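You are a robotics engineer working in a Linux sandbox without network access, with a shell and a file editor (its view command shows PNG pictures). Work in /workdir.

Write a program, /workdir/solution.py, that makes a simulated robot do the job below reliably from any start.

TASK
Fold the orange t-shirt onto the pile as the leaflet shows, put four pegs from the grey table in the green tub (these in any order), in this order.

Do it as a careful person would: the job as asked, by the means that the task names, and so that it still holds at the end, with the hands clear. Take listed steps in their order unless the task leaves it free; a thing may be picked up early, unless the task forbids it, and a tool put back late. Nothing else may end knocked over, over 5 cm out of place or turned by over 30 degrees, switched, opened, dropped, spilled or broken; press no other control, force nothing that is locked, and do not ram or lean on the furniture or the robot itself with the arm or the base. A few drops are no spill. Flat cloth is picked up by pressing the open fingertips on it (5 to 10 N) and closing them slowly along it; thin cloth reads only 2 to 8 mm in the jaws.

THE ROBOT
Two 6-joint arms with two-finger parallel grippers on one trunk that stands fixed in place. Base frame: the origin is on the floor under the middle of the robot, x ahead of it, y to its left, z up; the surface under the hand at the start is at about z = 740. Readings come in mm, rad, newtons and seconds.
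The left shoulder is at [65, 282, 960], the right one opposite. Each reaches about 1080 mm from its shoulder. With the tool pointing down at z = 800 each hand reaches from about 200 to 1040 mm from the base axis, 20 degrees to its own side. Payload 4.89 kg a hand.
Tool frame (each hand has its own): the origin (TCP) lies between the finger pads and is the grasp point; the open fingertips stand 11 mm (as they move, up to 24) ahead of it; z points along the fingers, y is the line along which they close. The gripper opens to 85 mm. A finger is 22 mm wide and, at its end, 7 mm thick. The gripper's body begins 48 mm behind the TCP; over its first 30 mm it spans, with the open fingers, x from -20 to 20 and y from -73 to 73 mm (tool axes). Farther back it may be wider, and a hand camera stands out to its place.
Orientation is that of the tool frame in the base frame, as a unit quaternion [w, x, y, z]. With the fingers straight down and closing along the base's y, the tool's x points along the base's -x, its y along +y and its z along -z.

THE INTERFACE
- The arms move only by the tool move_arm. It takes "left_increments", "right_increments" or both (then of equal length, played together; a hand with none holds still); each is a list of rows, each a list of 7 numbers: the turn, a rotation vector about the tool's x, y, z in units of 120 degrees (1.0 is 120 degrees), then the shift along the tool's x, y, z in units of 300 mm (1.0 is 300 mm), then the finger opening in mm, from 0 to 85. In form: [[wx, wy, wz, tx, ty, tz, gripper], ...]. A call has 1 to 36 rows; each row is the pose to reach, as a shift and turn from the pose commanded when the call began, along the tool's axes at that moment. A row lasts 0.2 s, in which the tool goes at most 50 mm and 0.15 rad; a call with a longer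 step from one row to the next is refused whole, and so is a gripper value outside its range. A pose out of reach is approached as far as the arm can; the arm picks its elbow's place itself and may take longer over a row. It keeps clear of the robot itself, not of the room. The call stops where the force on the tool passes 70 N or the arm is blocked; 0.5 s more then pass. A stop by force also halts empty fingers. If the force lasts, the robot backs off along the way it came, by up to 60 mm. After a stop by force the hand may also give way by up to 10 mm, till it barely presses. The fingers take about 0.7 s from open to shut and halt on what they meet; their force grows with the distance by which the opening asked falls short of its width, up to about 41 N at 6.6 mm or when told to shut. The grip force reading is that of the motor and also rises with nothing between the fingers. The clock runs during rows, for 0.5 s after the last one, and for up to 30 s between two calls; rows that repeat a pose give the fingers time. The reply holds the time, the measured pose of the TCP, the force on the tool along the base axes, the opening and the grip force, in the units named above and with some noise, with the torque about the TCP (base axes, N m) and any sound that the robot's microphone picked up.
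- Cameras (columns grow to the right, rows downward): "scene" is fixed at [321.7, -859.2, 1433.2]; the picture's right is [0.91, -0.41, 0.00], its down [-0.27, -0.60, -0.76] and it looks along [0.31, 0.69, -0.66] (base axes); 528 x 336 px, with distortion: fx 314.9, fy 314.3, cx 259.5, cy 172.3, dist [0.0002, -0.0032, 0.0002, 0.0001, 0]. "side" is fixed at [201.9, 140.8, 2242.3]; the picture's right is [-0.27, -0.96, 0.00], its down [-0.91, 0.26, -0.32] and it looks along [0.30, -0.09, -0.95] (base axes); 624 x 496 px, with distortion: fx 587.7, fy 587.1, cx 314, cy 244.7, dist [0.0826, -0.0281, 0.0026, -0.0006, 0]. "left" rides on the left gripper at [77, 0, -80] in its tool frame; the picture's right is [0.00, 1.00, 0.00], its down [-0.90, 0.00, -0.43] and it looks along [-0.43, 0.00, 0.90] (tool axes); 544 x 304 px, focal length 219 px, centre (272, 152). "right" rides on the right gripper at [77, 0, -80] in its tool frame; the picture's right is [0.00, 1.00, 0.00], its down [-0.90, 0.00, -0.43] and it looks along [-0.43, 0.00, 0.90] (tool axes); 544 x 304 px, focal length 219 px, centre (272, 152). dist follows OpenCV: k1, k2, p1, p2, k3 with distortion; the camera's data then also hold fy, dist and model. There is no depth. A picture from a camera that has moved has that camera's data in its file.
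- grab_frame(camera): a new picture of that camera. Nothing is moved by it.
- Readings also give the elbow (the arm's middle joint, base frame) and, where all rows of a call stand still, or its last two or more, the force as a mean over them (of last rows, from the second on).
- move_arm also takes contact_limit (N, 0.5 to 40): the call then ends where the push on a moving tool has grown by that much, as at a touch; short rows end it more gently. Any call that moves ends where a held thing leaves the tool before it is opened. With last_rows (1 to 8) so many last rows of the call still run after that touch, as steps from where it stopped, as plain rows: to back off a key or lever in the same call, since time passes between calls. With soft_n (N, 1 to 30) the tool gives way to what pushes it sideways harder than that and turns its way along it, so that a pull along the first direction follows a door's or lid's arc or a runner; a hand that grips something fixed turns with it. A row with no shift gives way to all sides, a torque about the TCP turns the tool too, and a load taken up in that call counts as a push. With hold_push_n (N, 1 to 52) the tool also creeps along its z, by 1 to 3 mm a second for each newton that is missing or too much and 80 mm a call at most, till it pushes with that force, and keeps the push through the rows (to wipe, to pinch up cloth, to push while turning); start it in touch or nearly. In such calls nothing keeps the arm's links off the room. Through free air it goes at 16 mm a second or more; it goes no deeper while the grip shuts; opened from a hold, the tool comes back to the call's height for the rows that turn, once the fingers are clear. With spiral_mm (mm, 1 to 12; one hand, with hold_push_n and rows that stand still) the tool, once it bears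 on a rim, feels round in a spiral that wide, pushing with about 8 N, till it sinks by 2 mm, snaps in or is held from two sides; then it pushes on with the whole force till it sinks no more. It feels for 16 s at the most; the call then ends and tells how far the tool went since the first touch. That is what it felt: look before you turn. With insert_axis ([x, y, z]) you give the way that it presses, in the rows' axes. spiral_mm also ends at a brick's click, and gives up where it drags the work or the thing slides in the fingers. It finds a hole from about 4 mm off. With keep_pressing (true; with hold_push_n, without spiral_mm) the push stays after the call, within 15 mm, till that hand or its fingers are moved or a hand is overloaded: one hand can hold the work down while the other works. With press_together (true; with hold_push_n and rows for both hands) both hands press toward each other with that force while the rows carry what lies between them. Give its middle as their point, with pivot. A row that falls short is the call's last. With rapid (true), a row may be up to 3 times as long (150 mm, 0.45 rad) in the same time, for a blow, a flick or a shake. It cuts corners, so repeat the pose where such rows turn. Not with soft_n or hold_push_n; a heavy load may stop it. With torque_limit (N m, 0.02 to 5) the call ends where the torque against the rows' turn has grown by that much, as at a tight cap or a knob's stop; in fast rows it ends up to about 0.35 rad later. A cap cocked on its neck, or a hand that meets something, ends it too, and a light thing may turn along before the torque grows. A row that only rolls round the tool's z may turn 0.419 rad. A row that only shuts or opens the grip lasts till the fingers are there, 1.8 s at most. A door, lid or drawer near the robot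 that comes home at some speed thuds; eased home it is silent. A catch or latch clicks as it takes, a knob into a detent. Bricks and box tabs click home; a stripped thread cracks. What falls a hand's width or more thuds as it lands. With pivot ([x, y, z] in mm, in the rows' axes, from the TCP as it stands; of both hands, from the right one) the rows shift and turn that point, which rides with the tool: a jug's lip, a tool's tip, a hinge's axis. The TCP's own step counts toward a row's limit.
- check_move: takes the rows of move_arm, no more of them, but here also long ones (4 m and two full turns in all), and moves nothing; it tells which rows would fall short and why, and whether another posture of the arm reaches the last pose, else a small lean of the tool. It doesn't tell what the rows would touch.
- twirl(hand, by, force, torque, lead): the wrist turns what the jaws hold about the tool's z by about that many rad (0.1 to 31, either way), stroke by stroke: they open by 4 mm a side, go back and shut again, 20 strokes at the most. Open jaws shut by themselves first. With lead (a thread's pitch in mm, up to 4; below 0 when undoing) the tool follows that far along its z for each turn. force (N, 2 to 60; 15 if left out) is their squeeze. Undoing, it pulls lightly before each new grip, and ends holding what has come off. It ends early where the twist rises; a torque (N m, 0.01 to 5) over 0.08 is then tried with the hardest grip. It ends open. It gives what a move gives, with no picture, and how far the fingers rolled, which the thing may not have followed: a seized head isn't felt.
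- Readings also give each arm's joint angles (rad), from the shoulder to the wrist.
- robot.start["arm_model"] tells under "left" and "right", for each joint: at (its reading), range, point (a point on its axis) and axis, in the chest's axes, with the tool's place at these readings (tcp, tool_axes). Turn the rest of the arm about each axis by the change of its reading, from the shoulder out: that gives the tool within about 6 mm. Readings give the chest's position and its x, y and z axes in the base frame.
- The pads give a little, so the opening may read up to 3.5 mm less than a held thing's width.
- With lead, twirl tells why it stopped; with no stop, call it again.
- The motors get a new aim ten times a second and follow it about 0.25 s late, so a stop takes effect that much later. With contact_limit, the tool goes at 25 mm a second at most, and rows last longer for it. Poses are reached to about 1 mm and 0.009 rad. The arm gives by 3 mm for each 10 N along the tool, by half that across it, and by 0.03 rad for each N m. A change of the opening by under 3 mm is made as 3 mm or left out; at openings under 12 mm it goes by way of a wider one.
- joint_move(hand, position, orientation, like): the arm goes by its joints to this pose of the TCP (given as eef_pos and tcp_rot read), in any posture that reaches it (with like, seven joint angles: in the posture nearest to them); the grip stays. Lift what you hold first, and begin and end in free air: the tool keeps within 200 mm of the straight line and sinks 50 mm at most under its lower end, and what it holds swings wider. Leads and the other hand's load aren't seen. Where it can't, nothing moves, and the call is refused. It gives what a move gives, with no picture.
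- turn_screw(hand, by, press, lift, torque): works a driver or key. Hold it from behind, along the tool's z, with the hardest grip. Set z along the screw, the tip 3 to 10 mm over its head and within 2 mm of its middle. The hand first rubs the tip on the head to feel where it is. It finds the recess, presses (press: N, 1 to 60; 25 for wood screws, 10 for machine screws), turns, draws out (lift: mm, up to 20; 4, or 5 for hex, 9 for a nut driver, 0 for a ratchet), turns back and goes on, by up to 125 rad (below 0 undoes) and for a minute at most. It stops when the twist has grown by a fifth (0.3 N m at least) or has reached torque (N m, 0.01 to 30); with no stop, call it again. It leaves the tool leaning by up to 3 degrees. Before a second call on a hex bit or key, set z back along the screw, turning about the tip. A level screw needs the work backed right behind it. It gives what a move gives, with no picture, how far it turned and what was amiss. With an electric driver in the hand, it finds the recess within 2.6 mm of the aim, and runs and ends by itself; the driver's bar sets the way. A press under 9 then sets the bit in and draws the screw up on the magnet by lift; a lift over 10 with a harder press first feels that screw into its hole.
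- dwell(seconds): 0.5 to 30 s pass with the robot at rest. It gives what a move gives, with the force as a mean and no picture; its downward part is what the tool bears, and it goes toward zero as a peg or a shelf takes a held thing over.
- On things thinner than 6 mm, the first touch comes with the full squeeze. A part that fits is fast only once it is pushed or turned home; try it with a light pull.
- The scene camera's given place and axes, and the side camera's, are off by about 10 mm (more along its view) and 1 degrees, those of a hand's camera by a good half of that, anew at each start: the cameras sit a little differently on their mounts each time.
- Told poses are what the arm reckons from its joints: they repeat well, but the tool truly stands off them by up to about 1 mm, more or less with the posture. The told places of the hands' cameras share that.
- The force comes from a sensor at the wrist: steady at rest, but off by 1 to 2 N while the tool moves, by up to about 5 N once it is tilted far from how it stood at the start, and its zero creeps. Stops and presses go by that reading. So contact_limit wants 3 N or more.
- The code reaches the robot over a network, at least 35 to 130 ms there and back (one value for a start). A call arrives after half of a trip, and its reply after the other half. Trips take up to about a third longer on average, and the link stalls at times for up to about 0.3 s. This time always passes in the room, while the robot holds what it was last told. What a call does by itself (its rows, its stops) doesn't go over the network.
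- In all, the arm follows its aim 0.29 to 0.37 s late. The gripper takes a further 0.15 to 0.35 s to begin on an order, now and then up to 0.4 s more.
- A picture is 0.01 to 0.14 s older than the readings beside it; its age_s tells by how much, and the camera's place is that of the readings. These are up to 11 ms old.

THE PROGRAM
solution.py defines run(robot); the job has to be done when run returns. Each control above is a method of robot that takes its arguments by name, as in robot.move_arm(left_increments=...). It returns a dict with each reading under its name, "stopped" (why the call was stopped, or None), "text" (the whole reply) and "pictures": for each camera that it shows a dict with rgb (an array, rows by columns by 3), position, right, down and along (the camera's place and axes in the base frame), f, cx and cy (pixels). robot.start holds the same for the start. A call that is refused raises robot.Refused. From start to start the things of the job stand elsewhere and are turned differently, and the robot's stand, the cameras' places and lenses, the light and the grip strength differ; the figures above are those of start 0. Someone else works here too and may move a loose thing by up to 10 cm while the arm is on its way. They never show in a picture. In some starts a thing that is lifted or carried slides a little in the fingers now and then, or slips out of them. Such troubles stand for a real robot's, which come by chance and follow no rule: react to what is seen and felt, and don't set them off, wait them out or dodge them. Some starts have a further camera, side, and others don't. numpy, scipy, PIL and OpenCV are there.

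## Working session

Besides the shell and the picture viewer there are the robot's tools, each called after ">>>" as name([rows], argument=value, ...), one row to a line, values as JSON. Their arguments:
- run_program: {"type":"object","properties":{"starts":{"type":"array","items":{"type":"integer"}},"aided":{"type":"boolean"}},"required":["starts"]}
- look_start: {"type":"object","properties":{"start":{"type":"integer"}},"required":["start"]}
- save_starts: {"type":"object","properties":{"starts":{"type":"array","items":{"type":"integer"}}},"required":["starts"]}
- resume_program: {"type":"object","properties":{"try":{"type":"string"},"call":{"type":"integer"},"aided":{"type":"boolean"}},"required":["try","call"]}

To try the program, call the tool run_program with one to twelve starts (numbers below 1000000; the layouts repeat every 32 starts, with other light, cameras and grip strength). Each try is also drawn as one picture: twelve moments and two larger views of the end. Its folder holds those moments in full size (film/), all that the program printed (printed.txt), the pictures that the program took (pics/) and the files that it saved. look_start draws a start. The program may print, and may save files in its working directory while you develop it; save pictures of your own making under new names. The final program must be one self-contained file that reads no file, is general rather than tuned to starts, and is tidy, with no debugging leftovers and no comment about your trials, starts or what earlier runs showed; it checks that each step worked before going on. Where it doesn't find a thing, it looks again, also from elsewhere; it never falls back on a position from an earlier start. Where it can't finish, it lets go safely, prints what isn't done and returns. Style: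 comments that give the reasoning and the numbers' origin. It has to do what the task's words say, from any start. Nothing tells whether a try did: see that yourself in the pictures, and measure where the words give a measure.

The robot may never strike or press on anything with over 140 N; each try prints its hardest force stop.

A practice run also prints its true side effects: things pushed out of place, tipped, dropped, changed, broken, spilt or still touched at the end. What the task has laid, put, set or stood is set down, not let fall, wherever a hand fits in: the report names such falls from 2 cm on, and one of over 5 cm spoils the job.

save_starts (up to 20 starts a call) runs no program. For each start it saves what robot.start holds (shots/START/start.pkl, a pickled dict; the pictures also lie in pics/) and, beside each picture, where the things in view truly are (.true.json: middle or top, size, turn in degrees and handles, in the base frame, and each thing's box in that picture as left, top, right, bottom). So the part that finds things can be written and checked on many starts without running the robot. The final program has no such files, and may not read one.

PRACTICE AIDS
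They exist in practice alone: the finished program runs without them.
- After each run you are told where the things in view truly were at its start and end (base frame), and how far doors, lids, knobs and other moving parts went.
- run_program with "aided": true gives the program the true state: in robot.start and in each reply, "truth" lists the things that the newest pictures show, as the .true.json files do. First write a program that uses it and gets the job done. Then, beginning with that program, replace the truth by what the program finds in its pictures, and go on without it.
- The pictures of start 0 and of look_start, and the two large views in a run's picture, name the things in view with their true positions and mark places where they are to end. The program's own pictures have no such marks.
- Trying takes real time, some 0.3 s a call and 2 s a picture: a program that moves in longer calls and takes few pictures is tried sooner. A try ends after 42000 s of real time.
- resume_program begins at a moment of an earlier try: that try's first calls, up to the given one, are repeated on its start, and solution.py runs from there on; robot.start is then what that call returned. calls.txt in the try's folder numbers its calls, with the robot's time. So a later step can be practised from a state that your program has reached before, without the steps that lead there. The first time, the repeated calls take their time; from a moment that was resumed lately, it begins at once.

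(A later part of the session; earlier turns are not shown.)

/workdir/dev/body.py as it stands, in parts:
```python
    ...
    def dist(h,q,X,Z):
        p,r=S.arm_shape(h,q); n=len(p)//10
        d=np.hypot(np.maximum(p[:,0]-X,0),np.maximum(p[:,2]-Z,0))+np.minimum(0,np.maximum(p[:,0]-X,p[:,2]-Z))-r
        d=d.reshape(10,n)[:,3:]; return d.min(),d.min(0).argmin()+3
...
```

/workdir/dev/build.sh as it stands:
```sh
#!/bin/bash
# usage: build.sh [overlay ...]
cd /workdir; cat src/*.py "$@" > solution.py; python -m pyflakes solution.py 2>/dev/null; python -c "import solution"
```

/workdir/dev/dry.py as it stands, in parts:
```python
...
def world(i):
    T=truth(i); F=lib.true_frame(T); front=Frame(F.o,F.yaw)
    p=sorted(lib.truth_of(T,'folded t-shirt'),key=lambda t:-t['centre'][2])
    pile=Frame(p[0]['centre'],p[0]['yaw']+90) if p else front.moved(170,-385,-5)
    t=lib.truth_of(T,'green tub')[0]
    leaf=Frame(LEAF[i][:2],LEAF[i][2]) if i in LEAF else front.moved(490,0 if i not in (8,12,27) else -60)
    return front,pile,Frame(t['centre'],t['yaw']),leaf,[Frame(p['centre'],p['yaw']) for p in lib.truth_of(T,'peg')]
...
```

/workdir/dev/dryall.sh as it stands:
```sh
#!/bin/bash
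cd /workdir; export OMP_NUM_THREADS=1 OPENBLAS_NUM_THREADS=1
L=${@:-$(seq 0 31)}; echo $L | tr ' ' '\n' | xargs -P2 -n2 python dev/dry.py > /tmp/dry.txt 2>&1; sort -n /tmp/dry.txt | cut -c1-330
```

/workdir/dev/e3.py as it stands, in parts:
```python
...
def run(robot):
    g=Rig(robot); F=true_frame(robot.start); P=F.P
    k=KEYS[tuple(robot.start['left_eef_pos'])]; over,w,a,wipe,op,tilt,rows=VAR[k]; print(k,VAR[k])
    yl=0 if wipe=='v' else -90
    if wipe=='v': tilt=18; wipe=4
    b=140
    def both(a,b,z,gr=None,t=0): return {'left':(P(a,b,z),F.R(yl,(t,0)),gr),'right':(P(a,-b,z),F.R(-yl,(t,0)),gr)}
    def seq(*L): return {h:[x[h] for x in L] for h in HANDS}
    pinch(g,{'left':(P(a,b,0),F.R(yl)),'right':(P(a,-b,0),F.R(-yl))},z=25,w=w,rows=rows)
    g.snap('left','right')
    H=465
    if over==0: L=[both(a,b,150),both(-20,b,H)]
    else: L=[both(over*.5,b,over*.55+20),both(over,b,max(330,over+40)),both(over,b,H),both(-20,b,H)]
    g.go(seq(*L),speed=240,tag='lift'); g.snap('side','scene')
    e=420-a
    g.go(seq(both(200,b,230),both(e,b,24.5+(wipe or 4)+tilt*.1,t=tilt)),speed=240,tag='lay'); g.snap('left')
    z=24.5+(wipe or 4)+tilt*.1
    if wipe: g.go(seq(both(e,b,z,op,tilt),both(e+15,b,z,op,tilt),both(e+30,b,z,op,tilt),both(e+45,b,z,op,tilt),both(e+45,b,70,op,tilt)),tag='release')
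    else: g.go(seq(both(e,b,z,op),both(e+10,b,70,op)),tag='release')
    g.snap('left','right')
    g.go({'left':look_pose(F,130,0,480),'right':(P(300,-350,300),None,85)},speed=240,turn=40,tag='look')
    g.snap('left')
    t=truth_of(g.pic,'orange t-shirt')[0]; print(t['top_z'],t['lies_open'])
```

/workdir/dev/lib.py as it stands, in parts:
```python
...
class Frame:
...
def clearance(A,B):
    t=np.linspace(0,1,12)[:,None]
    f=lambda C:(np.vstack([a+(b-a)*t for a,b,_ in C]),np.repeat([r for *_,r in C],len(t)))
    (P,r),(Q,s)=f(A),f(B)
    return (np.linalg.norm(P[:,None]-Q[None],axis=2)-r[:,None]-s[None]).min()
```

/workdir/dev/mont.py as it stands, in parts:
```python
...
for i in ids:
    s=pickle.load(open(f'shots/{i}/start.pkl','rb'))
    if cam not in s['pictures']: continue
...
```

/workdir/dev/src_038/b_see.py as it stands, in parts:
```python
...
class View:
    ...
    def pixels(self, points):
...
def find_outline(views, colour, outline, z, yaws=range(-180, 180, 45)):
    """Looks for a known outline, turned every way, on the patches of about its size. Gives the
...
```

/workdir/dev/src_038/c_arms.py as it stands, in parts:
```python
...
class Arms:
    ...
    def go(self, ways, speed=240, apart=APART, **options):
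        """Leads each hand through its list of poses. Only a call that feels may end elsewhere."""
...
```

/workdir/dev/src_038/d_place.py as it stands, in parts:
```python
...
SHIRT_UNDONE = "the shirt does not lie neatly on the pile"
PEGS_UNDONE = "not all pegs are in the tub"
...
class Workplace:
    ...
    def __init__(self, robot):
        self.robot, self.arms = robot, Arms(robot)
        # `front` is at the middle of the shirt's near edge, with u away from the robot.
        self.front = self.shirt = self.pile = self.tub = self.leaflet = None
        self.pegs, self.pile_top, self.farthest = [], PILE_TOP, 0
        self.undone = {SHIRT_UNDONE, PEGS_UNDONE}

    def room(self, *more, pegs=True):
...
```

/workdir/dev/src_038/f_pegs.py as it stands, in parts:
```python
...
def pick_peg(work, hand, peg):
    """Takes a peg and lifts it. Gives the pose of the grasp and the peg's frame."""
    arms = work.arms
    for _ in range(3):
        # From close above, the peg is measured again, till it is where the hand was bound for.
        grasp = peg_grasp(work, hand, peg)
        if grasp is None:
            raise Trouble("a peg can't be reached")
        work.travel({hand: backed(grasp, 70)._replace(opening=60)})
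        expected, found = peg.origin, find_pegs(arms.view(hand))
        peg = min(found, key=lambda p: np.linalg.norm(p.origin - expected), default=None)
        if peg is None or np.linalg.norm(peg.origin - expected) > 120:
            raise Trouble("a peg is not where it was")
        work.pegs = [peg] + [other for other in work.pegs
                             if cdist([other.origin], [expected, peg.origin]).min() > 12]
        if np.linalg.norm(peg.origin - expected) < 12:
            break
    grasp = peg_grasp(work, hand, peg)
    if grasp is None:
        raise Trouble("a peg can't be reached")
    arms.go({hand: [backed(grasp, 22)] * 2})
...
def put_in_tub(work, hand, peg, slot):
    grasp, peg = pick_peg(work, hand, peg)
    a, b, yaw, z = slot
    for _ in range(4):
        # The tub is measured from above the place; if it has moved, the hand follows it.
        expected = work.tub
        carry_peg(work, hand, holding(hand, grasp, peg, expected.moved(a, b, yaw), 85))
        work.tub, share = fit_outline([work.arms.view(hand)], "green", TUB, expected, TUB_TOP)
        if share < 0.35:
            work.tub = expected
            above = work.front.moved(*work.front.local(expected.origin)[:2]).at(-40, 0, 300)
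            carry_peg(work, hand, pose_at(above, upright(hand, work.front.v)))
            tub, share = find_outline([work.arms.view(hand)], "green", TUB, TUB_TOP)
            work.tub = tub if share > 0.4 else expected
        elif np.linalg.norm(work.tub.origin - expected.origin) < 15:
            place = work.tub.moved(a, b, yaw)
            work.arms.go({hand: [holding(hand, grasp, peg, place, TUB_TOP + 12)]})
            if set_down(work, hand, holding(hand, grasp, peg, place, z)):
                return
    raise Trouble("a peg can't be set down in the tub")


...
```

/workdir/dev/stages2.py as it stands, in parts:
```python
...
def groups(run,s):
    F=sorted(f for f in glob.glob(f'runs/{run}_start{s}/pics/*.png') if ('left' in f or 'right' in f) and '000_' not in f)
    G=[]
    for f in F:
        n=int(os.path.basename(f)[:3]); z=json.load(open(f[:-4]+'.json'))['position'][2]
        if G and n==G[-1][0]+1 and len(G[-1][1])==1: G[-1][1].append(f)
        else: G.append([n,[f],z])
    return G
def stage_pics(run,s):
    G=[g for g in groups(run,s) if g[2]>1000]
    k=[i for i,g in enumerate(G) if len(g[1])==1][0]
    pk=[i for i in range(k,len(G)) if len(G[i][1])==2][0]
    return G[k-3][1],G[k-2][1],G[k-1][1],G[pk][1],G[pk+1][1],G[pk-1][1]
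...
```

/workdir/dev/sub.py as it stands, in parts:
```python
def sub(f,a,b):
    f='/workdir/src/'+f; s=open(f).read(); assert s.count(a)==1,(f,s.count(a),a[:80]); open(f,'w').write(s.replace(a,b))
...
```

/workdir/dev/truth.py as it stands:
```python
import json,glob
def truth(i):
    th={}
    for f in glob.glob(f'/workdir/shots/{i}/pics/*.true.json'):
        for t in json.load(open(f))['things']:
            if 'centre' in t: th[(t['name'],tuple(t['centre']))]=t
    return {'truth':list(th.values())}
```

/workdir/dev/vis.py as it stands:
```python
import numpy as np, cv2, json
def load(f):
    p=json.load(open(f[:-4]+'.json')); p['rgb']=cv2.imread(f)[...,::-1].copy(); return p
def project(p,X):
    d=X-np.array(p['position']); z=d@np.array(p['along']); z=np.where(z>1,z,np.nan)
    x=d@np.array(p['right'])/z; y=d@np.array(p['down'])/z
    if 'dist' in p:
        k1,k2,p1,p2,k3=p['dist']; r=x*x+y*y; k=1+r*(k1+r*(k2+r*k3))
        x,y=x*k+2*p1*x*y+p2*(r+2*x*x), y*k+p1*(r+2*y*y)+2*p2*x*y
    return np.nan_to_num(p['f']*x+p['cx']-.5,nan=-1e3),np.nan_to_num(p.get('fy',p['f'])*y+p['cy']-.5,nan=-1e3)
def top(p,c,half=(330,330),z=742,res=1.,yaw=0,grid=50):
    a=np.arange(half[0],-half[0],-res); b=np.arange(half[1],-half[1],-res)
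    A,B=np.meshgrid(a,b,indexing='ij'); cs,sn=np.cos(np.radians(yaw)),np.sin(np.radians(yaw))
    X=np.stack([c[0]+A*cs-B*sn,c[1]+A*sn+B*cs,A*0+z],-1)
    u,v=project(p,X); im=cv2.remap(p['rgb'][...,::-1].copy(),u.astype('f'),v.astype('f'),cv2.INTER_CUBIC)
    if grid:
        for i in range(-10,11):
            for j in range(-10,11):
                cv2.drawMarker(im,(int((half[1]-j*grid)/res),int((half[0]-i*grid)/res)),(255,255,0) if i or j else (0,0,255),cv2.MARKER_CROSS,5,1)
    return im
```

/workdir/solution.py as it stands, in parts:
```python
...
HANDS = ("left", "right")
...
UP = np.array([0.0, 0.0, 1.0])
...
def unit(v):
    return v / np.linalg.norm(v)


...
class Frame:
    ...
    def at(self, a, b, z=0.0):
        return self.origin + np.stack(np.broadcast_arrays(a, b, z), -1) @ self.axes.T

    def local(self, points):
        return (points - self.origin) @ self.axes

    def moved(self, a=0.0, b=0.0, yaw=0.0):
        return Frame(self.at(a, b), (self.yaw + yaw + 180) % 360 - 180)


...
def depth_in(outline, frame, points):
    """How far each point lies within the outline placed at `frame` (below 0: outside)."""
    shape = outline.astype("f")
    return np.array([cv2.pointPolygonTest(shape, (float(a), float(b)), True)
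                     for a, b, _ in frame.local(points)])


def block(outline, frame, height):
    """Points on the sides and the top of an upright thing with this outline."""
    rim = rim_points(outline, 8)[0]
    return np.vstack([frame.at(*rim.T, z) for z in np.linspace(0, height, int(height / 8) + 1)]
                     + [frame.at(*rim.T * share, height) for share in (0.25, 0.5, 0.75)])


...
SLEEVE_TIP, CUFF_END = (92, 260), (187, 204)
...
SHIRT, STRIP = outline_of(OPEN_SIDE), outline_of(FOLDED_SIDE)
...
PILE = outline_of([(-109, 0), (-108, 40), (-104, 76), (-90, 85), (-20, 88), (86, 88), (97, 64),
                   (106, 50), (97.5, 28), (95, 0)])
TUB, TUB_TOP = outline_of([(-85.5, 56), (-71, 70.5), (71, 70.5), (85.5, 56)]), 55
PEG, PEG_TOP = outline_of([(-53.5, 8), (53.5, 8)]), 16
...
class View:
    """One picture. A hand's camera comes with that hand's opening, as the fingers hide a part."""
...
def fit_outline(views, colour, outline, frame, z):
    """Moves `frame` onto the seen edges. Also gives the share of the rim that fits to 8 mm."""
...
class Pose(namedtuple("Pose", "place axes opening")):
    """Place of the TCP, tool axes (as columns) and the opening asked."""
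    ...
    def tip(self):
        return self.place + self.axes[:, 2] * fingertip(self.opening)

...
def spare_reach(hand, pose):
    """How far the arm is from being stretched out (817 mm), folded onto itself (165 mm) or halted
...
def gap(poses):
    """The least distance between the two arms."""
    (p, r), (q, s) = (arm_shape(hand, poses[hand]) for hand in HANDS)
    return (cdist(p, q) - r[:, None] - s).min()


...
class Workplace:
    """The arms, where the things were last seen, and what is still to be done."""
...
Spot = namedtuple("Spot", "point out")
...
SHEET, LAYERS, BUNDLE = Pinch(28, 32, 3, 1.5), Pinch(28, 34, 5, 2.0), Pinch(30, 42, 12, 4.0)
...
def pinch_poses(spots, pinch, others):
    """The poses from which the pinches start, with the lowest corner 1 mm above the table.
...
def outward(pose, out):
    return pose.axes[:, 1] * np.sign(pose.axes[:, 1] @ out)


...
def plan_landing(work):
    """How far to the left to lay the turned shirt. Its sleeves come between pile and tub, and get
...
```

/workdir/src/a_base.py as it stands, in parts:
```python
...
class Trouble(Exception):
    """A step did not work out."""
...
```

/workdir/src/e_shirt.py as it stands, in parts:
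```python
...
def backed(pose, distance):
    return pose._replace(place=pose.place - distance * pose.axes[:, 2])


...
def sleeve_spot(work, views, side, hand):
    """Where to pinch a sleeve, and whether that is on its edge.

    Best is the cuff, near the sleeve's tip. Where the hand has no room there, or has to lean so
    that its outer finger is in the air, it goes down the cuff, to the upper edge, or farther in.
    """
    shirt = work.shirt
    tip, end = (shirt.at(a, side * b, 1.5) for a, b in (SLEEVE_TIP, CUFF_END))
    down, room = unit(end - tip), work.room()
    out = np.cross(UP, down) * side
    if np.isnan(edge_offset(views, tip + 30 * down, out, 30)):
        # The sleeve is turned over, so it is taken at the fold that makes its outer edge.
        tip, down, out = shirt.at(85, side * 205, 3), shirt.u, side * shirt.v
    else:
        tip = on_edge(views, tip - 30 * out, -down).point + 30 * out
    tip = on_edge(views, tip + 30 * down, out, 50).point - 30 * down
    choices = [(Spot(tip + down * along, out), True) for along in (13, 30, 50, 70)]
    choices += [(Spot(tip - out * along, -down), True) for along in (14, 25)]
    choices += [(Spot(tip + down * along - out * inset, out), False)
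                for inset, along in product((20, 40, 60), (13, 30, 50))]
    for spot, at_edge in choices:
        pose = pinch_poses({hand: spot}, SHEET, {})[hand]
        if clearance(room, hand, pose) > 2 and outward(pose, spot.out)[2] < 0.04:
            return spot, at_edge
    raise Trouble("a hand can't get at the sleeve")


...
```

View /tmp/m.png

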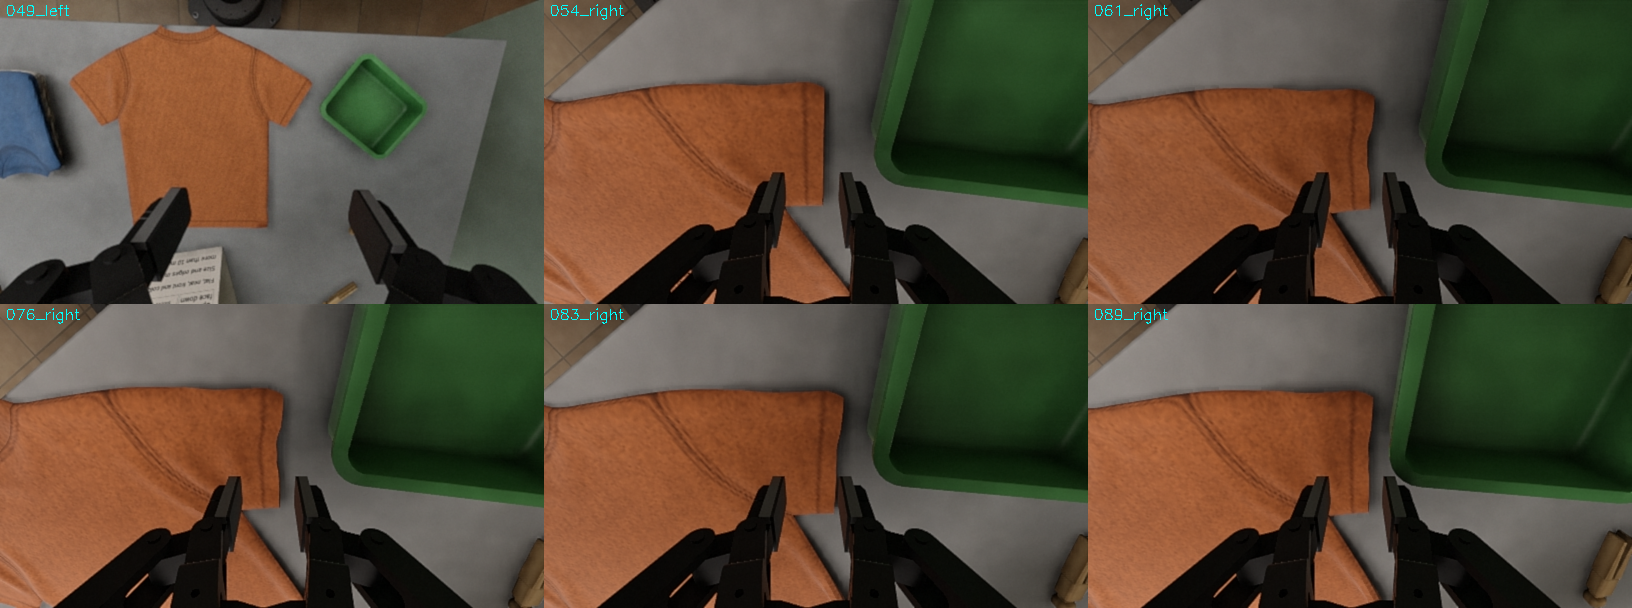

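```bash
cd /workdir; python - <<'EOF'
import sys; sys.path[:0]=['/workdir','/workdir/dev']
import numpy as np, solution as S, vis
from solution import *
d='runs/040_start882451/pics/'
tub=Frame((498,394),-125)
room=cKDTree(block(TUB,tub,TUB_TOP))
L={}
for n in ('054_right','055_left','061_right','076_right','077_left','083_right','089_right'):
    v=View(vis.load(d+n+'.png'),32); h=n[4:]
    p=Pose(v.tcp+55*v.tool_axes[:,2],v.tool_axes,32); L[h]=p
    print(n,'tip',p.tip.round(1),'x',p.axes[:,0].round(2),'y',p.axes[:,1].round(3),'z',p.axes[:,2].round(2),'clear',round(clearance(room,h,p),1),'reach',round(spare_reach(h,p)), 'gap',round(gap(L)) if len(L)==2 else '', 'tub local',tub.local(p.tip).round())
    if h=='right':
        t,sh=fit_outline([v],'green',TUB,tub,TUB_TOP); print('    seen tub',t.origin.round(),round(t.yaw),sh)
EOF
grep -n -i "tub\b" dev/lib.py | head; python - <<'EOF'
import json
print([t for t in json.load(open('/workdir/shots/19/pics/000_scene.true.json'))] if False else '')
import glob
f=glob.glob('/workdir/shots/19/**/*.true.json',recursive=True)[0]
j=json.load(open(f)); 
print([t for t in (j if isinstance(j,list) else j.get('things',j)) if 'tub' in str(t)][:2])
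EOF
```

```text
054_right tip [490.2 249.4 741.2] x [-0.87  0.49  0.  ] y [ 0.488  0.871 -0.055] z [-0.03 -0.05 -1.  ] clear -0.3 reach 88 gap  tub local [123.  77.   1.]
    seen tub [498. 394. 740.] -125 0.0
055_left tip [768.4 187.1 741.9] x [-1.   -0.02 -0.  ] y [-0.024  0.998 -0.055] z [ 0.   -0.06 -1.  ] clear 40 reach 88 gap 44 tub local [ 14. 340.   2.]
061_right tip [488.5 248.5 739.2] x [-0.88  0.48  0.01] y [ 0.483  0.875 -0.03 ] z [-0.02 -0.02 -1.  ] clear 0.6 reach 88 gap 52 tub local [125.  76.  -1.]
    seen tub [498. 394. 740.] -125 0.0
076_right tip [492.6 248.7 742.7] x [-0.87  0.49  0.  ] y [ 0.486  0.872 -0.053] z [-0.03 -0.05 -1.  ] clear 1.3 reach 88 gap 43 tub local [122.  79.   3.]
    seen tub [498. 394. 740.] -125 0.0
077_left tip [770.6 176.7 742.9] x [-1.   -0.02 -0.  ] y [-0.025  0.998 -0.051] z [ 0.   -0.05 -1.  ] clear 40 reach 88 gap 38 tub local [ 22. 348.   3.]
083_right tip [491.6 246.4 738.3] x [-0.87  0.49  0.01] y [ 0.488  0.873 -0.016] z [-0.01 -0.01 -1.  ] clear 3.4 reach 88 gap 51 tub local [125.  79.  -2.]
    seen tub [498. 394. 740.] -125 0.0
089_right tip [495.  253.4 739.4] x [-0.87  0.48  0.01] y [0.485 0.874 0.005] z [-0.01  0.01 -1.  ] clear -0.1 reach 88 gap 49 tub local [117.  78.  -1.]
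    seen tub [498. 394. 740.] -125 0.0

[{'name': 'green tub', 'top': [498.0, 394.0, 743.0], 'size': [150.0, 120.0], 'yaw': -125.0}, {'name': 'green tub', 'centre': [498.0, 394.0, 767.0], 'size': [160.0, 130.0, 55.0], 'yaw': -125.0, 'tilt': 0, 'foot_top_z': [740.0, 795.0], 'box': [154, 358, 211, 375]}]
```

```bash
cd /workdir; cat > dev/sleeves.py <<'EOF'
import sys; sys.path[:0]=['/workdir','/workdir/dev']
import numpy as np, solution as S
from solution import *
from dry import world
def work_of(i):
    front,pile,tub,leaf,pegs=world(i); w=Workplace.__new__(Workplace); w.front,w.pile,w.tub,w.leaflet,w.pegs,w.pile_top,w.farthest=front,pile,tub,leaf,pegs,42,0
    return w
def table(w,shift,side):
    shirt=w.front.moved(-8,shift); hand=HANDS[::side][1]; room=w.room()
    tip,end=(shirt.at(a,side*b,1.5) for a,b in (SLEEVE_TIP,CUFF_END)); down=unit(end-tip); out=np.cross(UP,down)*side
    ch=[Spot(tip+down*al,out) for al in (13,30,50,70)]+[Spot(tip-out*al,-down) for al in (14,25)]
    r=[]
    for sp in ch:
        try: p=pinch_poses({hand:sp},SHEET,{})[hand]; r.append(f"{clearance(room,hand,p):3.0f}"+('!' if outward(p,sp.out)[2]>=.04 else ' '))
        except Trouble: r.append('  x ')
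    return ''.join(r)
if __name__=='__main__':
  for i in range(32):
    w=work_of(i); s=plan_landing(w); dist=lambda o,f:round(-depth_in(SHIRT,w.front.moved(-8,s),block(o,f,0)).max())
    print(f"{i:2d} shift{s:4d} tub{dist(TUB,w.tub):4d} pile{dist(PILE*1.08,w.pile):4d} peg{min(dist(PEG,p) for p in w.pegs):4d} | L",table(w,s,1),'| R',table(w,s,-1))
EOF
python dev/sleeves.py
```

```text
 0 shift  20 tub 123 pile  27 peg  25 | L  40  40  40  40  40  40  | R   3   7  11  16  22  33 
 1 shift   0 tub  98 pile  57 peg 145 | L  40  40  40  40  40  40  | R  31  37  40  40  40  40 
 2 shift   0 tub  95 pile  92 peg 173 | L  40  40  40  40  40  40  | R  40  40  40  40  40  40 
 3 shift   0 tub  48 pile  53 peg 145 | L  11  13  15  22  40  40  | R  30  38  40  40  40  40 
 4 shift   0 tub 149 pile  63 peg  53 | L  40  40  40  40  40  40  | R  37  40  40  40  40  40 
 5 shift   0 tub  86 pile  62 peg 128 | L  40  40  40  40  40  40  | R  30  32  34  37  40  40 
 6 shift -20 tub  42 pile  52 peg 211 | L   5   5   5   5  40  40  | R  25  31  38  40  40  40 
 7 shift  15 tub 108 pile  39 peg  39 | L  40  40  40  40  40  40  | R  15  21  28  35  32  40 
 8 shift -35 tub  39 pile  34 peg 161 | L  11  22  35  40  34  40  | R  16  25  36  40  22  32 
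 9 shift  40 tub 148 pile  42 peg 101 | L  40  40  40  40  40  40  | R  18  26  34  40  32  40 
10 shift -35 tub -10 pile -14 peg 113 | L -13 -12 -12  -7  -7   3  | R  -5  -3  -5   3  -3  -3 
11 shift   0 tub 128 pile  87 peg 154 | L  40  40  40  40  40  40  | R  40! 40! 40  40  40  40 
12 shift  25 tub  74 pile  41 peg  96 | L  40  40  40  40  40  40  | R  18  25  33  40  31  40 
13 shift  25 tub 121 pile  42 peg 131 | L  40  40  40  40  40  40  | R  19  25  32  40  35  40 
14 shift   0 tub 134 pile  57 peg 176 | L  40  40  40  40  40  40  | R  31  37  40  40  40  40 
15 shift  65 tub  68 pile  41 peg 102 | L  36  40  40  40  40  40  | R  18  25  33  40  31  40 
16 shift   0 tub 144 pile  65 peg 166 | L  40  40  40  40  40  40  | R  33  35  39  40  40  40 
17 shift  20 tub  67 pile  44 peg 240 | L  25  29  34  40  40  40  | R  20  27  35  40  34  40 
18 shift   0 tub  41 pile  99 peg  65 | L  10  20  31  40  39  40  | R  40  40  40  40  40  40 
19 shift   5 tub  29 pile  32 peg 189 | L  -5  -6  -4   7  27  38  | R   9  15  23  30  26  36 
20 shift  45 tub 120 pile  45 peg  95 | L  40  40  40  40  40  40  | R  19  25  32  38  37  40 
21 shift -20 tub  23 pile  21 peg 132 | L  -9  -8  -7   4  20  31  | R   1   8  16  24  12  21 
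22 shift -20 tub  44 pile  55 peg 209 | L  13  19  26  34  36  40  | R  25  28  31  35  40  40 
23 shift -20 tub   2 pile   2 peg 155 | L  -7 -10 -12  -6   7  16  | R  -8  -5  -1   7  -3   4 
24 shift  10 tub  31 pile  35 peg 182 | L  20! 19! 18! 16! 40  40  | R  14  22  32  40  29  39 
25 shift   0 tub 121 pile 129 peg 129 | L  40  40  40  40  40  40  | R  40  40  40  40  40  40 
26 shift -35 tub 166 pile  71 peg  42 | L  26  27  36  40  40  40  | R  40  40  37  36  40  40 
27 shift   5 tub 153 pile  43 peg  96 | L  40  40  40  40  40  40  | R  17  22  28  34  35  40 
28 shift  30 tub  48 pile  42 peg  64 | L  34  26  17  10  40  40  | R  22  32  40  40  27  35 
29 shift  -5 tub  43 pile  54 peg 114 | L   9  13  20  33  34  40  | R  25  31  38  40  40  40 
30 shift  -5 tub  21 pile  21 peg 209 | L -12  -7  -1   4  24  34  | R   3  11  21  30  16  27 
31 shift   0 tub 169 pile  49 peg 120 | L  40  40  40  40  40  40  | R  19  17  21  30  40  40 
```

```bash
cd /workdir; cat > dev/sleevepics.py <<'EOF'
"""the sleeve hand's picture before each side's pinch, and the strip: out run_start ..."""
import sys; sys.path[:0]=['/workdir','/workdir/dev']
import cv2,numpy as np,json,solution as S,vis
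from stages2 import groups,stage_pics
from dry import world
rows=[]
for rs in sys.argv[2:]:
    run,s=rs.split('_'); G=groups(run,s); P=stage_pics(run,s); ims=[]
    for pair,hand in ((P[0],'right'),(P[1],'left')):
        k=[i for i,g in enumerate(G) if g[1]==pair][0]; f=[f for f in G[k+1][1] if hand in f][0]
        p=vis.load(f); v=S.View(p,32); q=S.Pose(v.tcp+55*v.tool_axes[:,2],v.tool_axes,32); im=p['rgb'][...,::-1].copy()
        for sg in (1,-1):
            u,w=v.pixels(q.tip+sg*16*q.axes[:,1]+np.outer([-11,11],q.axes[:,0])); cv2.line(im,(int(u[0]),int(w[0])),(int(u[1]),int(w[1])),(255,255,0),2)
        ims.append(im[:230,72:472])
    front=world(int(s)%32)[0]; V=[S.View(vis.load(f),85) for f in P[2]]; fr,_=S.find_outline(V,'orange',S.STRIP,4,[front.yaw])
    ims.append(vis.top(vis.load(P[2][0]),fr.at(200,0),(115,240),744,1.,fr.yaw-90,grid=0))
    im=np.hstack(ims); cv2.putText(im,rs,(3,14),0,.5,(255,255,0),1); rows.append(im)
cv2.imwrite(sys.argv[1],np.vstack(rows))
EOF
python dev/sleevepics.py /tmp/m.png 040_709066 039_580471 038_470389 040_417880 && echo ok; ls runs | grep -E 'start' | awk -F'start' '{l=$2%32; if (l==10||l==23||l==30||l==19) print $0, l}' | tail -14 | while read d l; do echo $d $l $(ls runs/$d/pics 2>/dev/null | wc -l); done
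```

```text
021_start19 19 0
029_start23 23 0
029_start30 30 0
030_start30 30 0
033_start55 23 0
033_start62 30 0
034_start1015 23 0
036_start81034 10 0
037_start320019 19 0
037_start390014 30 0
038_start580471 23 140
039_start580471 23 140
040_start709066 10 140
040_start882451 19 74Traceback (most recent call last):
  File "/workdir/dev/sleevepics.py", line 10, in <module>
    k=[i for i,g in enumerate(G) if g[1]==pair][0]; f=[f for f in G[k+1][1] if hand in f][0]
                                                                  ~^^^^^
IndexError: list index out of range
```

```bash
cd /workdir; python - <<'EOF'
import sys; sys.path[:0]=['/workdir','/workdir/dev']
from stages2 import groups
for r,s in (('040','709066'),('039','580471'),('038','470389'),('040','417880')):
    print(s,[(g[0],len(g[1]),round(g[2])) for g in groups(r,s)][8:24])
EOF
```

```text
709066 [(30, 2, 1222), (33, 2, 901), (45, 2, 1219), (49, 2, 1222), (52, 2, 900), (66, 2, 1218), (71, 2, 903), (84, 2, 1220), (87, 2, 899), (97, 1, 1079), (99, 2, 1077), (103, 2, 899), (116, 1, 1138), (118, 2, 1211), (121, 2, 1209), (124, 2, 1164)]
580471 [(27, 2, 1153), (30, 2, 1222), (34, 2, 900), (46, 2, 1218), (49, 2, 1221), (53, 2, 901), (66, 2, 1219), (71, 2, 901), (83, 2, 1217), (87, 2, 896), (96, 1, 1080), (98, 2, 1078), (102, 2, 900), (115, 1, 1139), (117, 2, 1207), (120, 2, 1206)]
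470389 [(30, 2, 1221), (33, 2, 900), (45, 2, 1219), (49, 2, 1221), (52, 2, 899), (66, 2, 1219), (69, 2, 906), (82, 2, 1219), (86, 2, 892), (95, 1, 1080), (97, 2, 1079), (101, 2, 900), (114, 1, 1139), (116, 2, 1207), (119, 2, 1204), (122, 2, 1138)]
417880 [(30, 2, 1221), (33, 2, 900), (46, 2, 1219), (49, 2, 1221), (53, 2, 884), (66, 2, 1218), (70, 2, 902), (83, 2, 1219), (86, 2, 900), (96, 1, 1079), (98, 2, 1078), (102, 2, 899), (114, 1, 1138), (117, 2, 1205), (120, 2, 1201), (123, 2, 1131)]
```

```bash
cd /workdir; sed -i 's/k=\[i for i,g in enumerate(G) if len(g\[1\])==1\]\[0\]/k=[i for i,g in enumerate(G) if len(g[1])==1 and g[0]>60][0]/' dev/stages2.py; python dev/sleevepics.py /tmp/m.png 040_709066 039_580471 038_470389 040_417880 && echo ok
```

```text
ok
```

View /tmp/m.png

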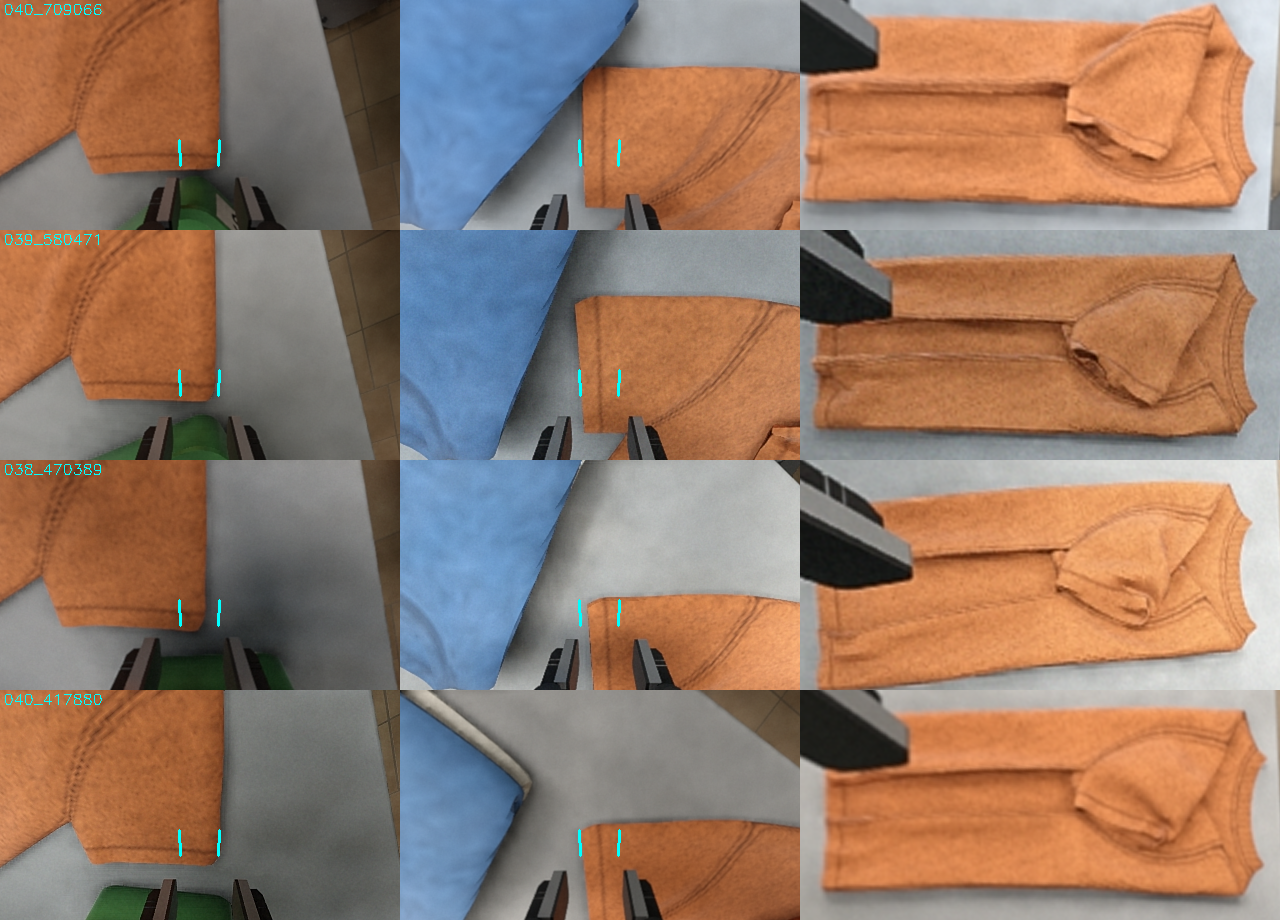

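```bash
cd /workdir; sed -n 118,196p runs/040_start421596/calls.txt | awk '{printf "%s:%s%s ",$1,$2,substr($4,1,1)}'; echo; python - <<'EOF'
import sys,glob,json,os; sys.path[:0]=['/workdir','/workdir/dev']
import numpy as np, solution as S, vis
for f in sorted(glob.glob('runs/040_start421596/pics/*.png')):
    n=int(os.path.basename(f)[:3])
    if n>128:
        v=S.View(vis.load(f),60); print(os.path.basename(f),v.tcp.round(),v.tool_axes[:,2].round(2),v.tool_axes[:,0].round(2))
EOF
```

```text
118:191.0g 119:192.5m 120:194.1m 121:196.2m 122:197.3m 123:199.3m 124:199.4g 125:200.4m 126:204.4m 127:207.2m 128:209.7m 129:212.1m 130:212.2g 131:213.7m 132:215.3m 133:217.4m 134:218.5m 135:221.7m 136:224.2m 137:227.0m 138:229.7m 139:233.6m 140:233.7g 141:235.1m 142:236.8m 143:238.9m 144:240.0m 145:246.1m 146:246.2g 147:247.2m 148:250.5m 149:252.8m 150:257.6m 151:261.7m 152:261.8g 153:267.3m 154:268.9m 155:271.1m 156:272.2m 157:275.9m 158:277.4m 159:281.2m 160:283.8m 161:289.0m 162:289.0g 163:289.2g 164:291.6m 165:291.7g 166:291.8g 167:294.5m 168:294.6g 169:294.7g 170:297.4m 171:297.5g 172:297.6g 173:302.0m 174:306.6m 175:306.6g 176:308.0m 177:309.6m 178:311.8m 179:312.9m 180:317.3m 181:317.4g 182:318.4m 183:321.9m 184:324.4m 185:328.4m 186:328.4g 187:328.6g 188:331.1m 189:331.2g 190:331.3g 191:333.9m 192:333.9g 193:334.1g 194:336.6m 195:336.7g 196:336.8g 
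129_left.png [398. 445. 836.] [ 0. -0. -1.] [-0.18  0.98 -0.  ]
137_left.png [600. 437. 849.] [-0.  0. -1.] [-0.87 -0.49 -0.  ]
143_left.png [442. 589. 835.] [ 0.  0. -1.] [-0.98 -0.22 -0.  ]
149_left.png [586. 464. 850.] [-0. -0. -1.] [-0.87 -0.5   0.  ]
156_right.png [ 741. -225.  836.] [ 0.  0. -1.] [-0.96  0.28 -0.  ]
168_left.png [515. -37. 833.] [ 0.  0. -1.] [-0.96  0.28 -0.  ]
175_left.png [580. 438. 852.] [-0. -0. -1.] [ 0.26  0.96 -0.  ]
182_right.png [ 866. -198.  834.] [-0. -0. -1.] [ 0.51 -0.86 -0.  ]
194_left.png [ 448.  419. 1116.] [-0.21 -0.01 -0.98] [-0.98 -0.05  0.21]
195_right.png [ 487. -298. 1116.] [-0.21 -0.01 -0.98] [-0.98 -0.06  0.21]
197_left.png [ 657.  431. 1115.] [-0.21 -0.01 -0.98] [-0.98 -0.05  0.21]
198_right.png [ 698. -287. 1116.] [-0.21 -0.01 -0.98] [-0.98 -0.06  0.21]
200_left.png [ 866.  442. 1117.] [-0.    0.01 -1.  ] [-1.   -0.06  0.  ]
201_right.png [ 903. -277. 1117.] [ 0.15  0.04 -0.99] [-0.99 -0.06 -0.16]
203_left.png [ 831.  160. 1114.] [ 0.   -0.07 -1.  ] [-1.   -0.05  0.  ]
204_right.png [ 838.   -0. 1116.] [ 0.19  0.19 -0.96] [-0.98 -0.05 -0.2 ]
208_left.png [ 754. -145.  834.] [ 0.    0.01 -1.  ] [-0.96 -0.28 -0.01]
214_left.png [611. 457. 850.] [-0.   -0.01 -1.  ] [ 0.27  0.96 -0.01]
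220_left.png [ 505.  482. 1116.] [-0.2  -0.01 -0.98] [-0.98 -0.05  0.2 ]
221_right.png [ 551. -356. 1116.] [-0.21 -0.01 -0.98] [-0.98 -0.05  0.21]
223_left.png [ 715.  493. 1115.] [-0.21 -0.01 -0.98] [-0.98 -0.05  0.21]
224_right.png [ 761. -344. 1115.] [-0.21 -0.01 -0.98] [-0.98 -0.05  0.21]
226_left.png [ 920.  505. 1117.] [ 0.19  0.04 -0.98] [-0.98 -0.05 -0.19]
227_right.png [ 964. -333. 1116.] [ 0.33  0.04 -0.94] [-0.94 -0.05 -0.33]
230_left.png [ 886.  224. 1115.] [ 0.13 -0.08 -0.99] [-0.99 -0.04 -0.13]
231_right.png [ 900.  -58. 1116.] [ 0.3   0.2  -0.93] [-0.95 -0.04 -0.31]
```

```bash
cd /workdir; python - <<'EOF'
import sys; sys.path.insert(0,'dev')
from sub import *
sub('e_shirt.py','''    that its outer finger is in the air, it goes down the cuff, to the upper edge, or farther in.
    """''','''    that its outer finger is in the air, it goes down the cuff, to the upper edge, or farther in.
    No place is tried twice.
    """''')
sub('e_shirt.py','''    down, room = unit(end - tip), work.room()
''','''    # The tub's rim is as high as the knuckles, and a hand that rests on it doesn't press the
    # cloth. So it gets 8 mm more room, which covers the errors in its place and in the sleeve's.
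    down, room = unit(end - tip), work.room(block(TUB * 1.1, work.tub, TUB_TOP))
''')
sub('e_shirt.py','for along in (14, 25)]','for along in (14, 25, 38)]')
sub('e_shirt.py','''    for spot, at_edge in choices:
        pose = pinch_poses({hand: spot}, SHEET, {})[hand]
        if clearance(room, hand, pose) > 2 and outward(pose, spot.out)[2] < 0.04:
            return spot, at_edge
''','''    for spot, at_edge in choices[work.sleeve_places_tried[hand]:]:
        work.sleeve_places_tried[hand] += 1
        pose = pinch_poses({hand: spot}, SHEET, {})[hand]
        if clearance(room, hand, pose) > 2 and outward(pose, spot.out)[2] < 0.04:
            return spot, at_edge
''')
sub('d_place.py','''        self.undone = {SHIRT_UNDONE, PEGS_UNDONE}
''','''        self.sleeve_places_tried = {hand: 0 for hand in HANDS}
        self.undone = {SHIRT_UNDONE, PEGS_UNDONE}
''')
sub('f_pegs.py','''        raise Trouble("a peg can't be reached")
    arms.go({hand: [backed(grasp, 22)] * 2})
''','''        raise Trouble("a peg can't be reached")
    if grasp.axes[:, 0] @ arms.pose[hand].axes[:, 0] < 0:
        # The jaws fit either way round, and the hand is not to spin so close to the table.
        grasp = grasp._replace(axes=grasp.axes * (-1, -1, 1))
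    arms.go({hand: [backed(grasp, 22)] * 2})
''')
sub('f_pegs.py','''        elif np.linalg.norm(work.tub.origin - expected.origin) < 15:
            place = work.tub.moved(a, b, yaw)
''','''        elif cdist(work.tub.at(*TUB.T), expected.at(*TUB.T)).diagonal().max() < 15:
            # The hand keeps its turn, or `holding` might choose the other one and spin it.
            place = Frame(work.tub.at(a, b), expected.yaw + yaw)
''')
EOF
dev/build.sh; cat > /tmp/t.py <<'EOF'
import sys; sys.path[:0]=['/workdir','/workdir/dev']
from sleeves import *
for i in (0,3,6,8,10,18,19,21,22,23,24,28,29,30):
    w=work_of(i); s=plan_landing(w); o=f"{i:2d}"
    for side in (1,-1):
        shirt=w.front.moved(-8,s); hand=HANDS[::side][1]; room=w.room(block(TUB*1.1,w.tub,TUB_TOP))
        tip,end=(shirt.at(a,side*b,1.5) for a,b in (SLEEVE_TIP,CUFF_END)); down=unit(end-tip); out=np.cross(UP,down)*side
        ch=[Spot(tip+down*al,out) for al in (13,30,50,70)]+[Spot(tip-out*al,-down) for al in (14,25,38)]+[Spot(tip+down*al-out*ins,out) for ins,al in product((20,40),(13,30,50))]
        o+=' |'
        for k,sp in enumerate(ch):
            try: p=pinch_poses({hand:sp},SHEET,{})[hand]; o+=f"{clearance(room,hand,p):3.0f}"+('!' if outward(p,sp.out)[2]>=.04 else ' ')
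            except Trouble: o+='  x '
            if k in (3,6): o+='/'
    print(o)
EOF
python /tmp/t.py
```

```text
 0 | 40  40  40  40 / 40  40  40 / 40  40  40  40  40  40  |  3   7  11  16 / 22  33  40 / 19  23  27  35  39  40 
 3 |  4   6   8  13 / 34  40  40 / 20  22  24  36  38  40  | 30  38  40  40 / 40  40  40 / 40  40  40  40  40  40 
 6 | -1  -1  -1  -1 / 34  40  40 / 15  15  15  32  32  32  | 25  31  38  40 / 40  40  40 / 40  40  40  40  40  40 
 8 |  5  16  29  40 / 24  35  40 / 17  28  40  31  40  40  | 16  25  36  40 / 22  32  40 / 29  39  40  40  40  40 
10 |-13 -13 -12 -13 /-14  -7   5 /-10 -12 -13 -13 -12  -1  | -5  -3  -5   3 / -3  -3  -6 / -7  -5   3  -3   5  17 
18 |  3  12  24  35 / 29  40  40 / 16  25  37  31  39  40  | 40  40  40  40 / 40  40  40 / 40  40  40  40  40  40 
19 |-10 -11 -13  -2 / 18  29  40 /  5   3   3  21  19  19  |  9  15  23  30 / 26  36  40 / 24  31  38  40  40  40 
21 |-13 -13 -13  -5 / 11  22  35 / -1   1   2  16  17  18  |  1   8  16  24 / 12  21  32 / 16  23  31  31  38  40 
22 |  7  13  20  28 / 27  38  40 / 22  28  35  37  40  40  | 25  28  31  35 / 40  40  40 / 40  40  40  40  40  40 
23 |-13 -12 -12 -12 / -1   8  21 /-12 -13  -5  -2   2  10  | -8  -5  -1   7 / -3   4  15 / -0   5  14  15  21  29 
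24 | 13! 11! 10!  8!/ 37  40  40 / 25! 23! 22! 35  34  33  | 14  22  32  40 / 29  39  40 / 29  37  40  40  40  40 
28 | 27  19   9   2 / 40  40  40 / 40  33  24  40  40  39  | 22  32  40  40 / 27  35  40 / 36  40  40  40  40  40 
29 |  3   7  12  24 / 27  38  40 / 19  23  28  35  39  40  | 25  31  38  40 / 40  40  40 / 40  40  40  40  40  40 
30 |-13 -13  -7  -1 / 14  24  37 / -2   3   8  13  18  24  |  3  11  21  30 / 16  27  39 / 17  25  35  31  40  40 
```

```bash
cd /workdir; python - <<'EOF'
import sys; sys.path.insert(0,'dev')
from sub import *
sub('e_shirt.py','for along in (14, 25, 38)]','for along in (14, 25, 38, 50)]')
sub('e_shirt.py','''    for spot, at_edge in choices[work.sleeve_places_tried[hand]:]:
        work.sleeve_places_tried[hand] += 1
        pose = pinch_poses({hand: spot}, SHEET, {})[hand]
        if clearance(room, hand, pose) > 2 and outward(pose, spot.out)[2] < 0.04:
            return spot, at_edge
''','''    for number, (spot, at_edge) in enumerate(choices):
        pose = pinch_poses({hand: spot}, SHEET, {})[hand]
        free = clearance(room, hand, pose) > 2 and outward(pose, spot.out)[2] < 0.04
        if free and (side, number) not in work.sleeve_places_tried:
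            work.sleeve_places_tried.add((side, number))
            return spot, at_edge
''')
sub('d_place.py','''        self.sleeve_places_tried = {hand: 0 for hand in HANDS}
''','''        self.sleeve_places_tried = set()
''')
import pickle,numpy as np
K={tuple(int(round(x)) for x in pickle.load(open(f'shots/{i}/start.pkl','rb'))['left_eef_pos']):v for i,v in ((1,(7,13)),(2,(15,6)),(14,(8,4)),(25,(6,16)))}
open('dev/o_force.py','w').write(f'''

_FORCE = {K!r}
_init = Workplace.__init__
def _init2(s, robot):
    _init(s, robot)
    f = _FORCE.get(tuple(int(round(x)) for x in robot.start["left_eef_pos"]), (0, 0))
    s.sleeve_places_tried = {{(side, k) for side, n in zip((1, -1), f) for k in range(n)}}
Workplace.__init__ = _init2
_ss = sleeve_spot
def sleeve_spot(work, views, side, hand):
    old = set(work.sleeve_places_tried); r = _ss(work, views, side, hand); print("# sleeve", work.sleeve_places_tried - old); return r
''')
print(K)
EOF
dev/build.sh dev/o_force.py; timeout 560 dev/dryall.sh 1 2 14 25 6 10 19 21 23 28 30 11 | cut -c1-260; python - <<'EOF'
import random
random.seed(77)
print([random.randrange(3000,31000)*32+l for l in (10,10,23,21,30,6)])
EOF
```

```text
{(580, 168, 1059): (7, 13), (673, 409, 1076): (15, 6), (657, 316, 1008): (8, 4), (576, 357, 1008): (6, 16)}
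1 117 {'roll': (20, 'pile_shir.attempt.lay_on_pi')} 0r11/-1 shift0 1r0/-3U  []
2 117 {'Bfold_hem.release': 24} shift0 2l-0/-3U  []
6 117 {'room': (-4, 'attempt.turn_face.spread.release'), 'B_face.spread.take_hold': 15, 'Bfold_hem': 15, 'Bfold_hem.release': 15} 0r6/-3 shift-20 1r-0/-3U  []
10 118 {} shift-30 1r0/-3U Pr15  []
11 129 {'room': (1, 'put_in_tu.set_down'), 'roll': (19, 'pile_shir.slide_pil'), 'gap': (3, 'attempt.turn_face.spread.take_hold'), 'B_face.spread.take_hold': 18, 'Bfold_hem': 15, 'Bfold_hem.release': 15, 'pushtilt': -25, 'laylean': -53} 0r46/2 shift1 2l10/2 sli
14 126 {} shift0 2l-2/-3U Pl15  []
19 117 {} shift5 1r0/-3U  []
21 117 {'room': (0, 'attempt.turn_face.spread.release')} shift-5 1r-0/-3U 3l-7/-3 3r-21/1  []
23 118 {'reach': (-5, 'attempt.fold_hem.take_hold')} shift-20 1r0/-3U 3r-19/0  []
25 117 {'room': (-1, 'attempt.turn_face.spread.release')} 0l6/-2 shift0 1r-0/-3U  []
28 117 {} shift30  []
30 117 {} shift-5 1r-0/-3U Pr15  []
[933930, 361002, 437751, 302901, 348190, 298502]
```

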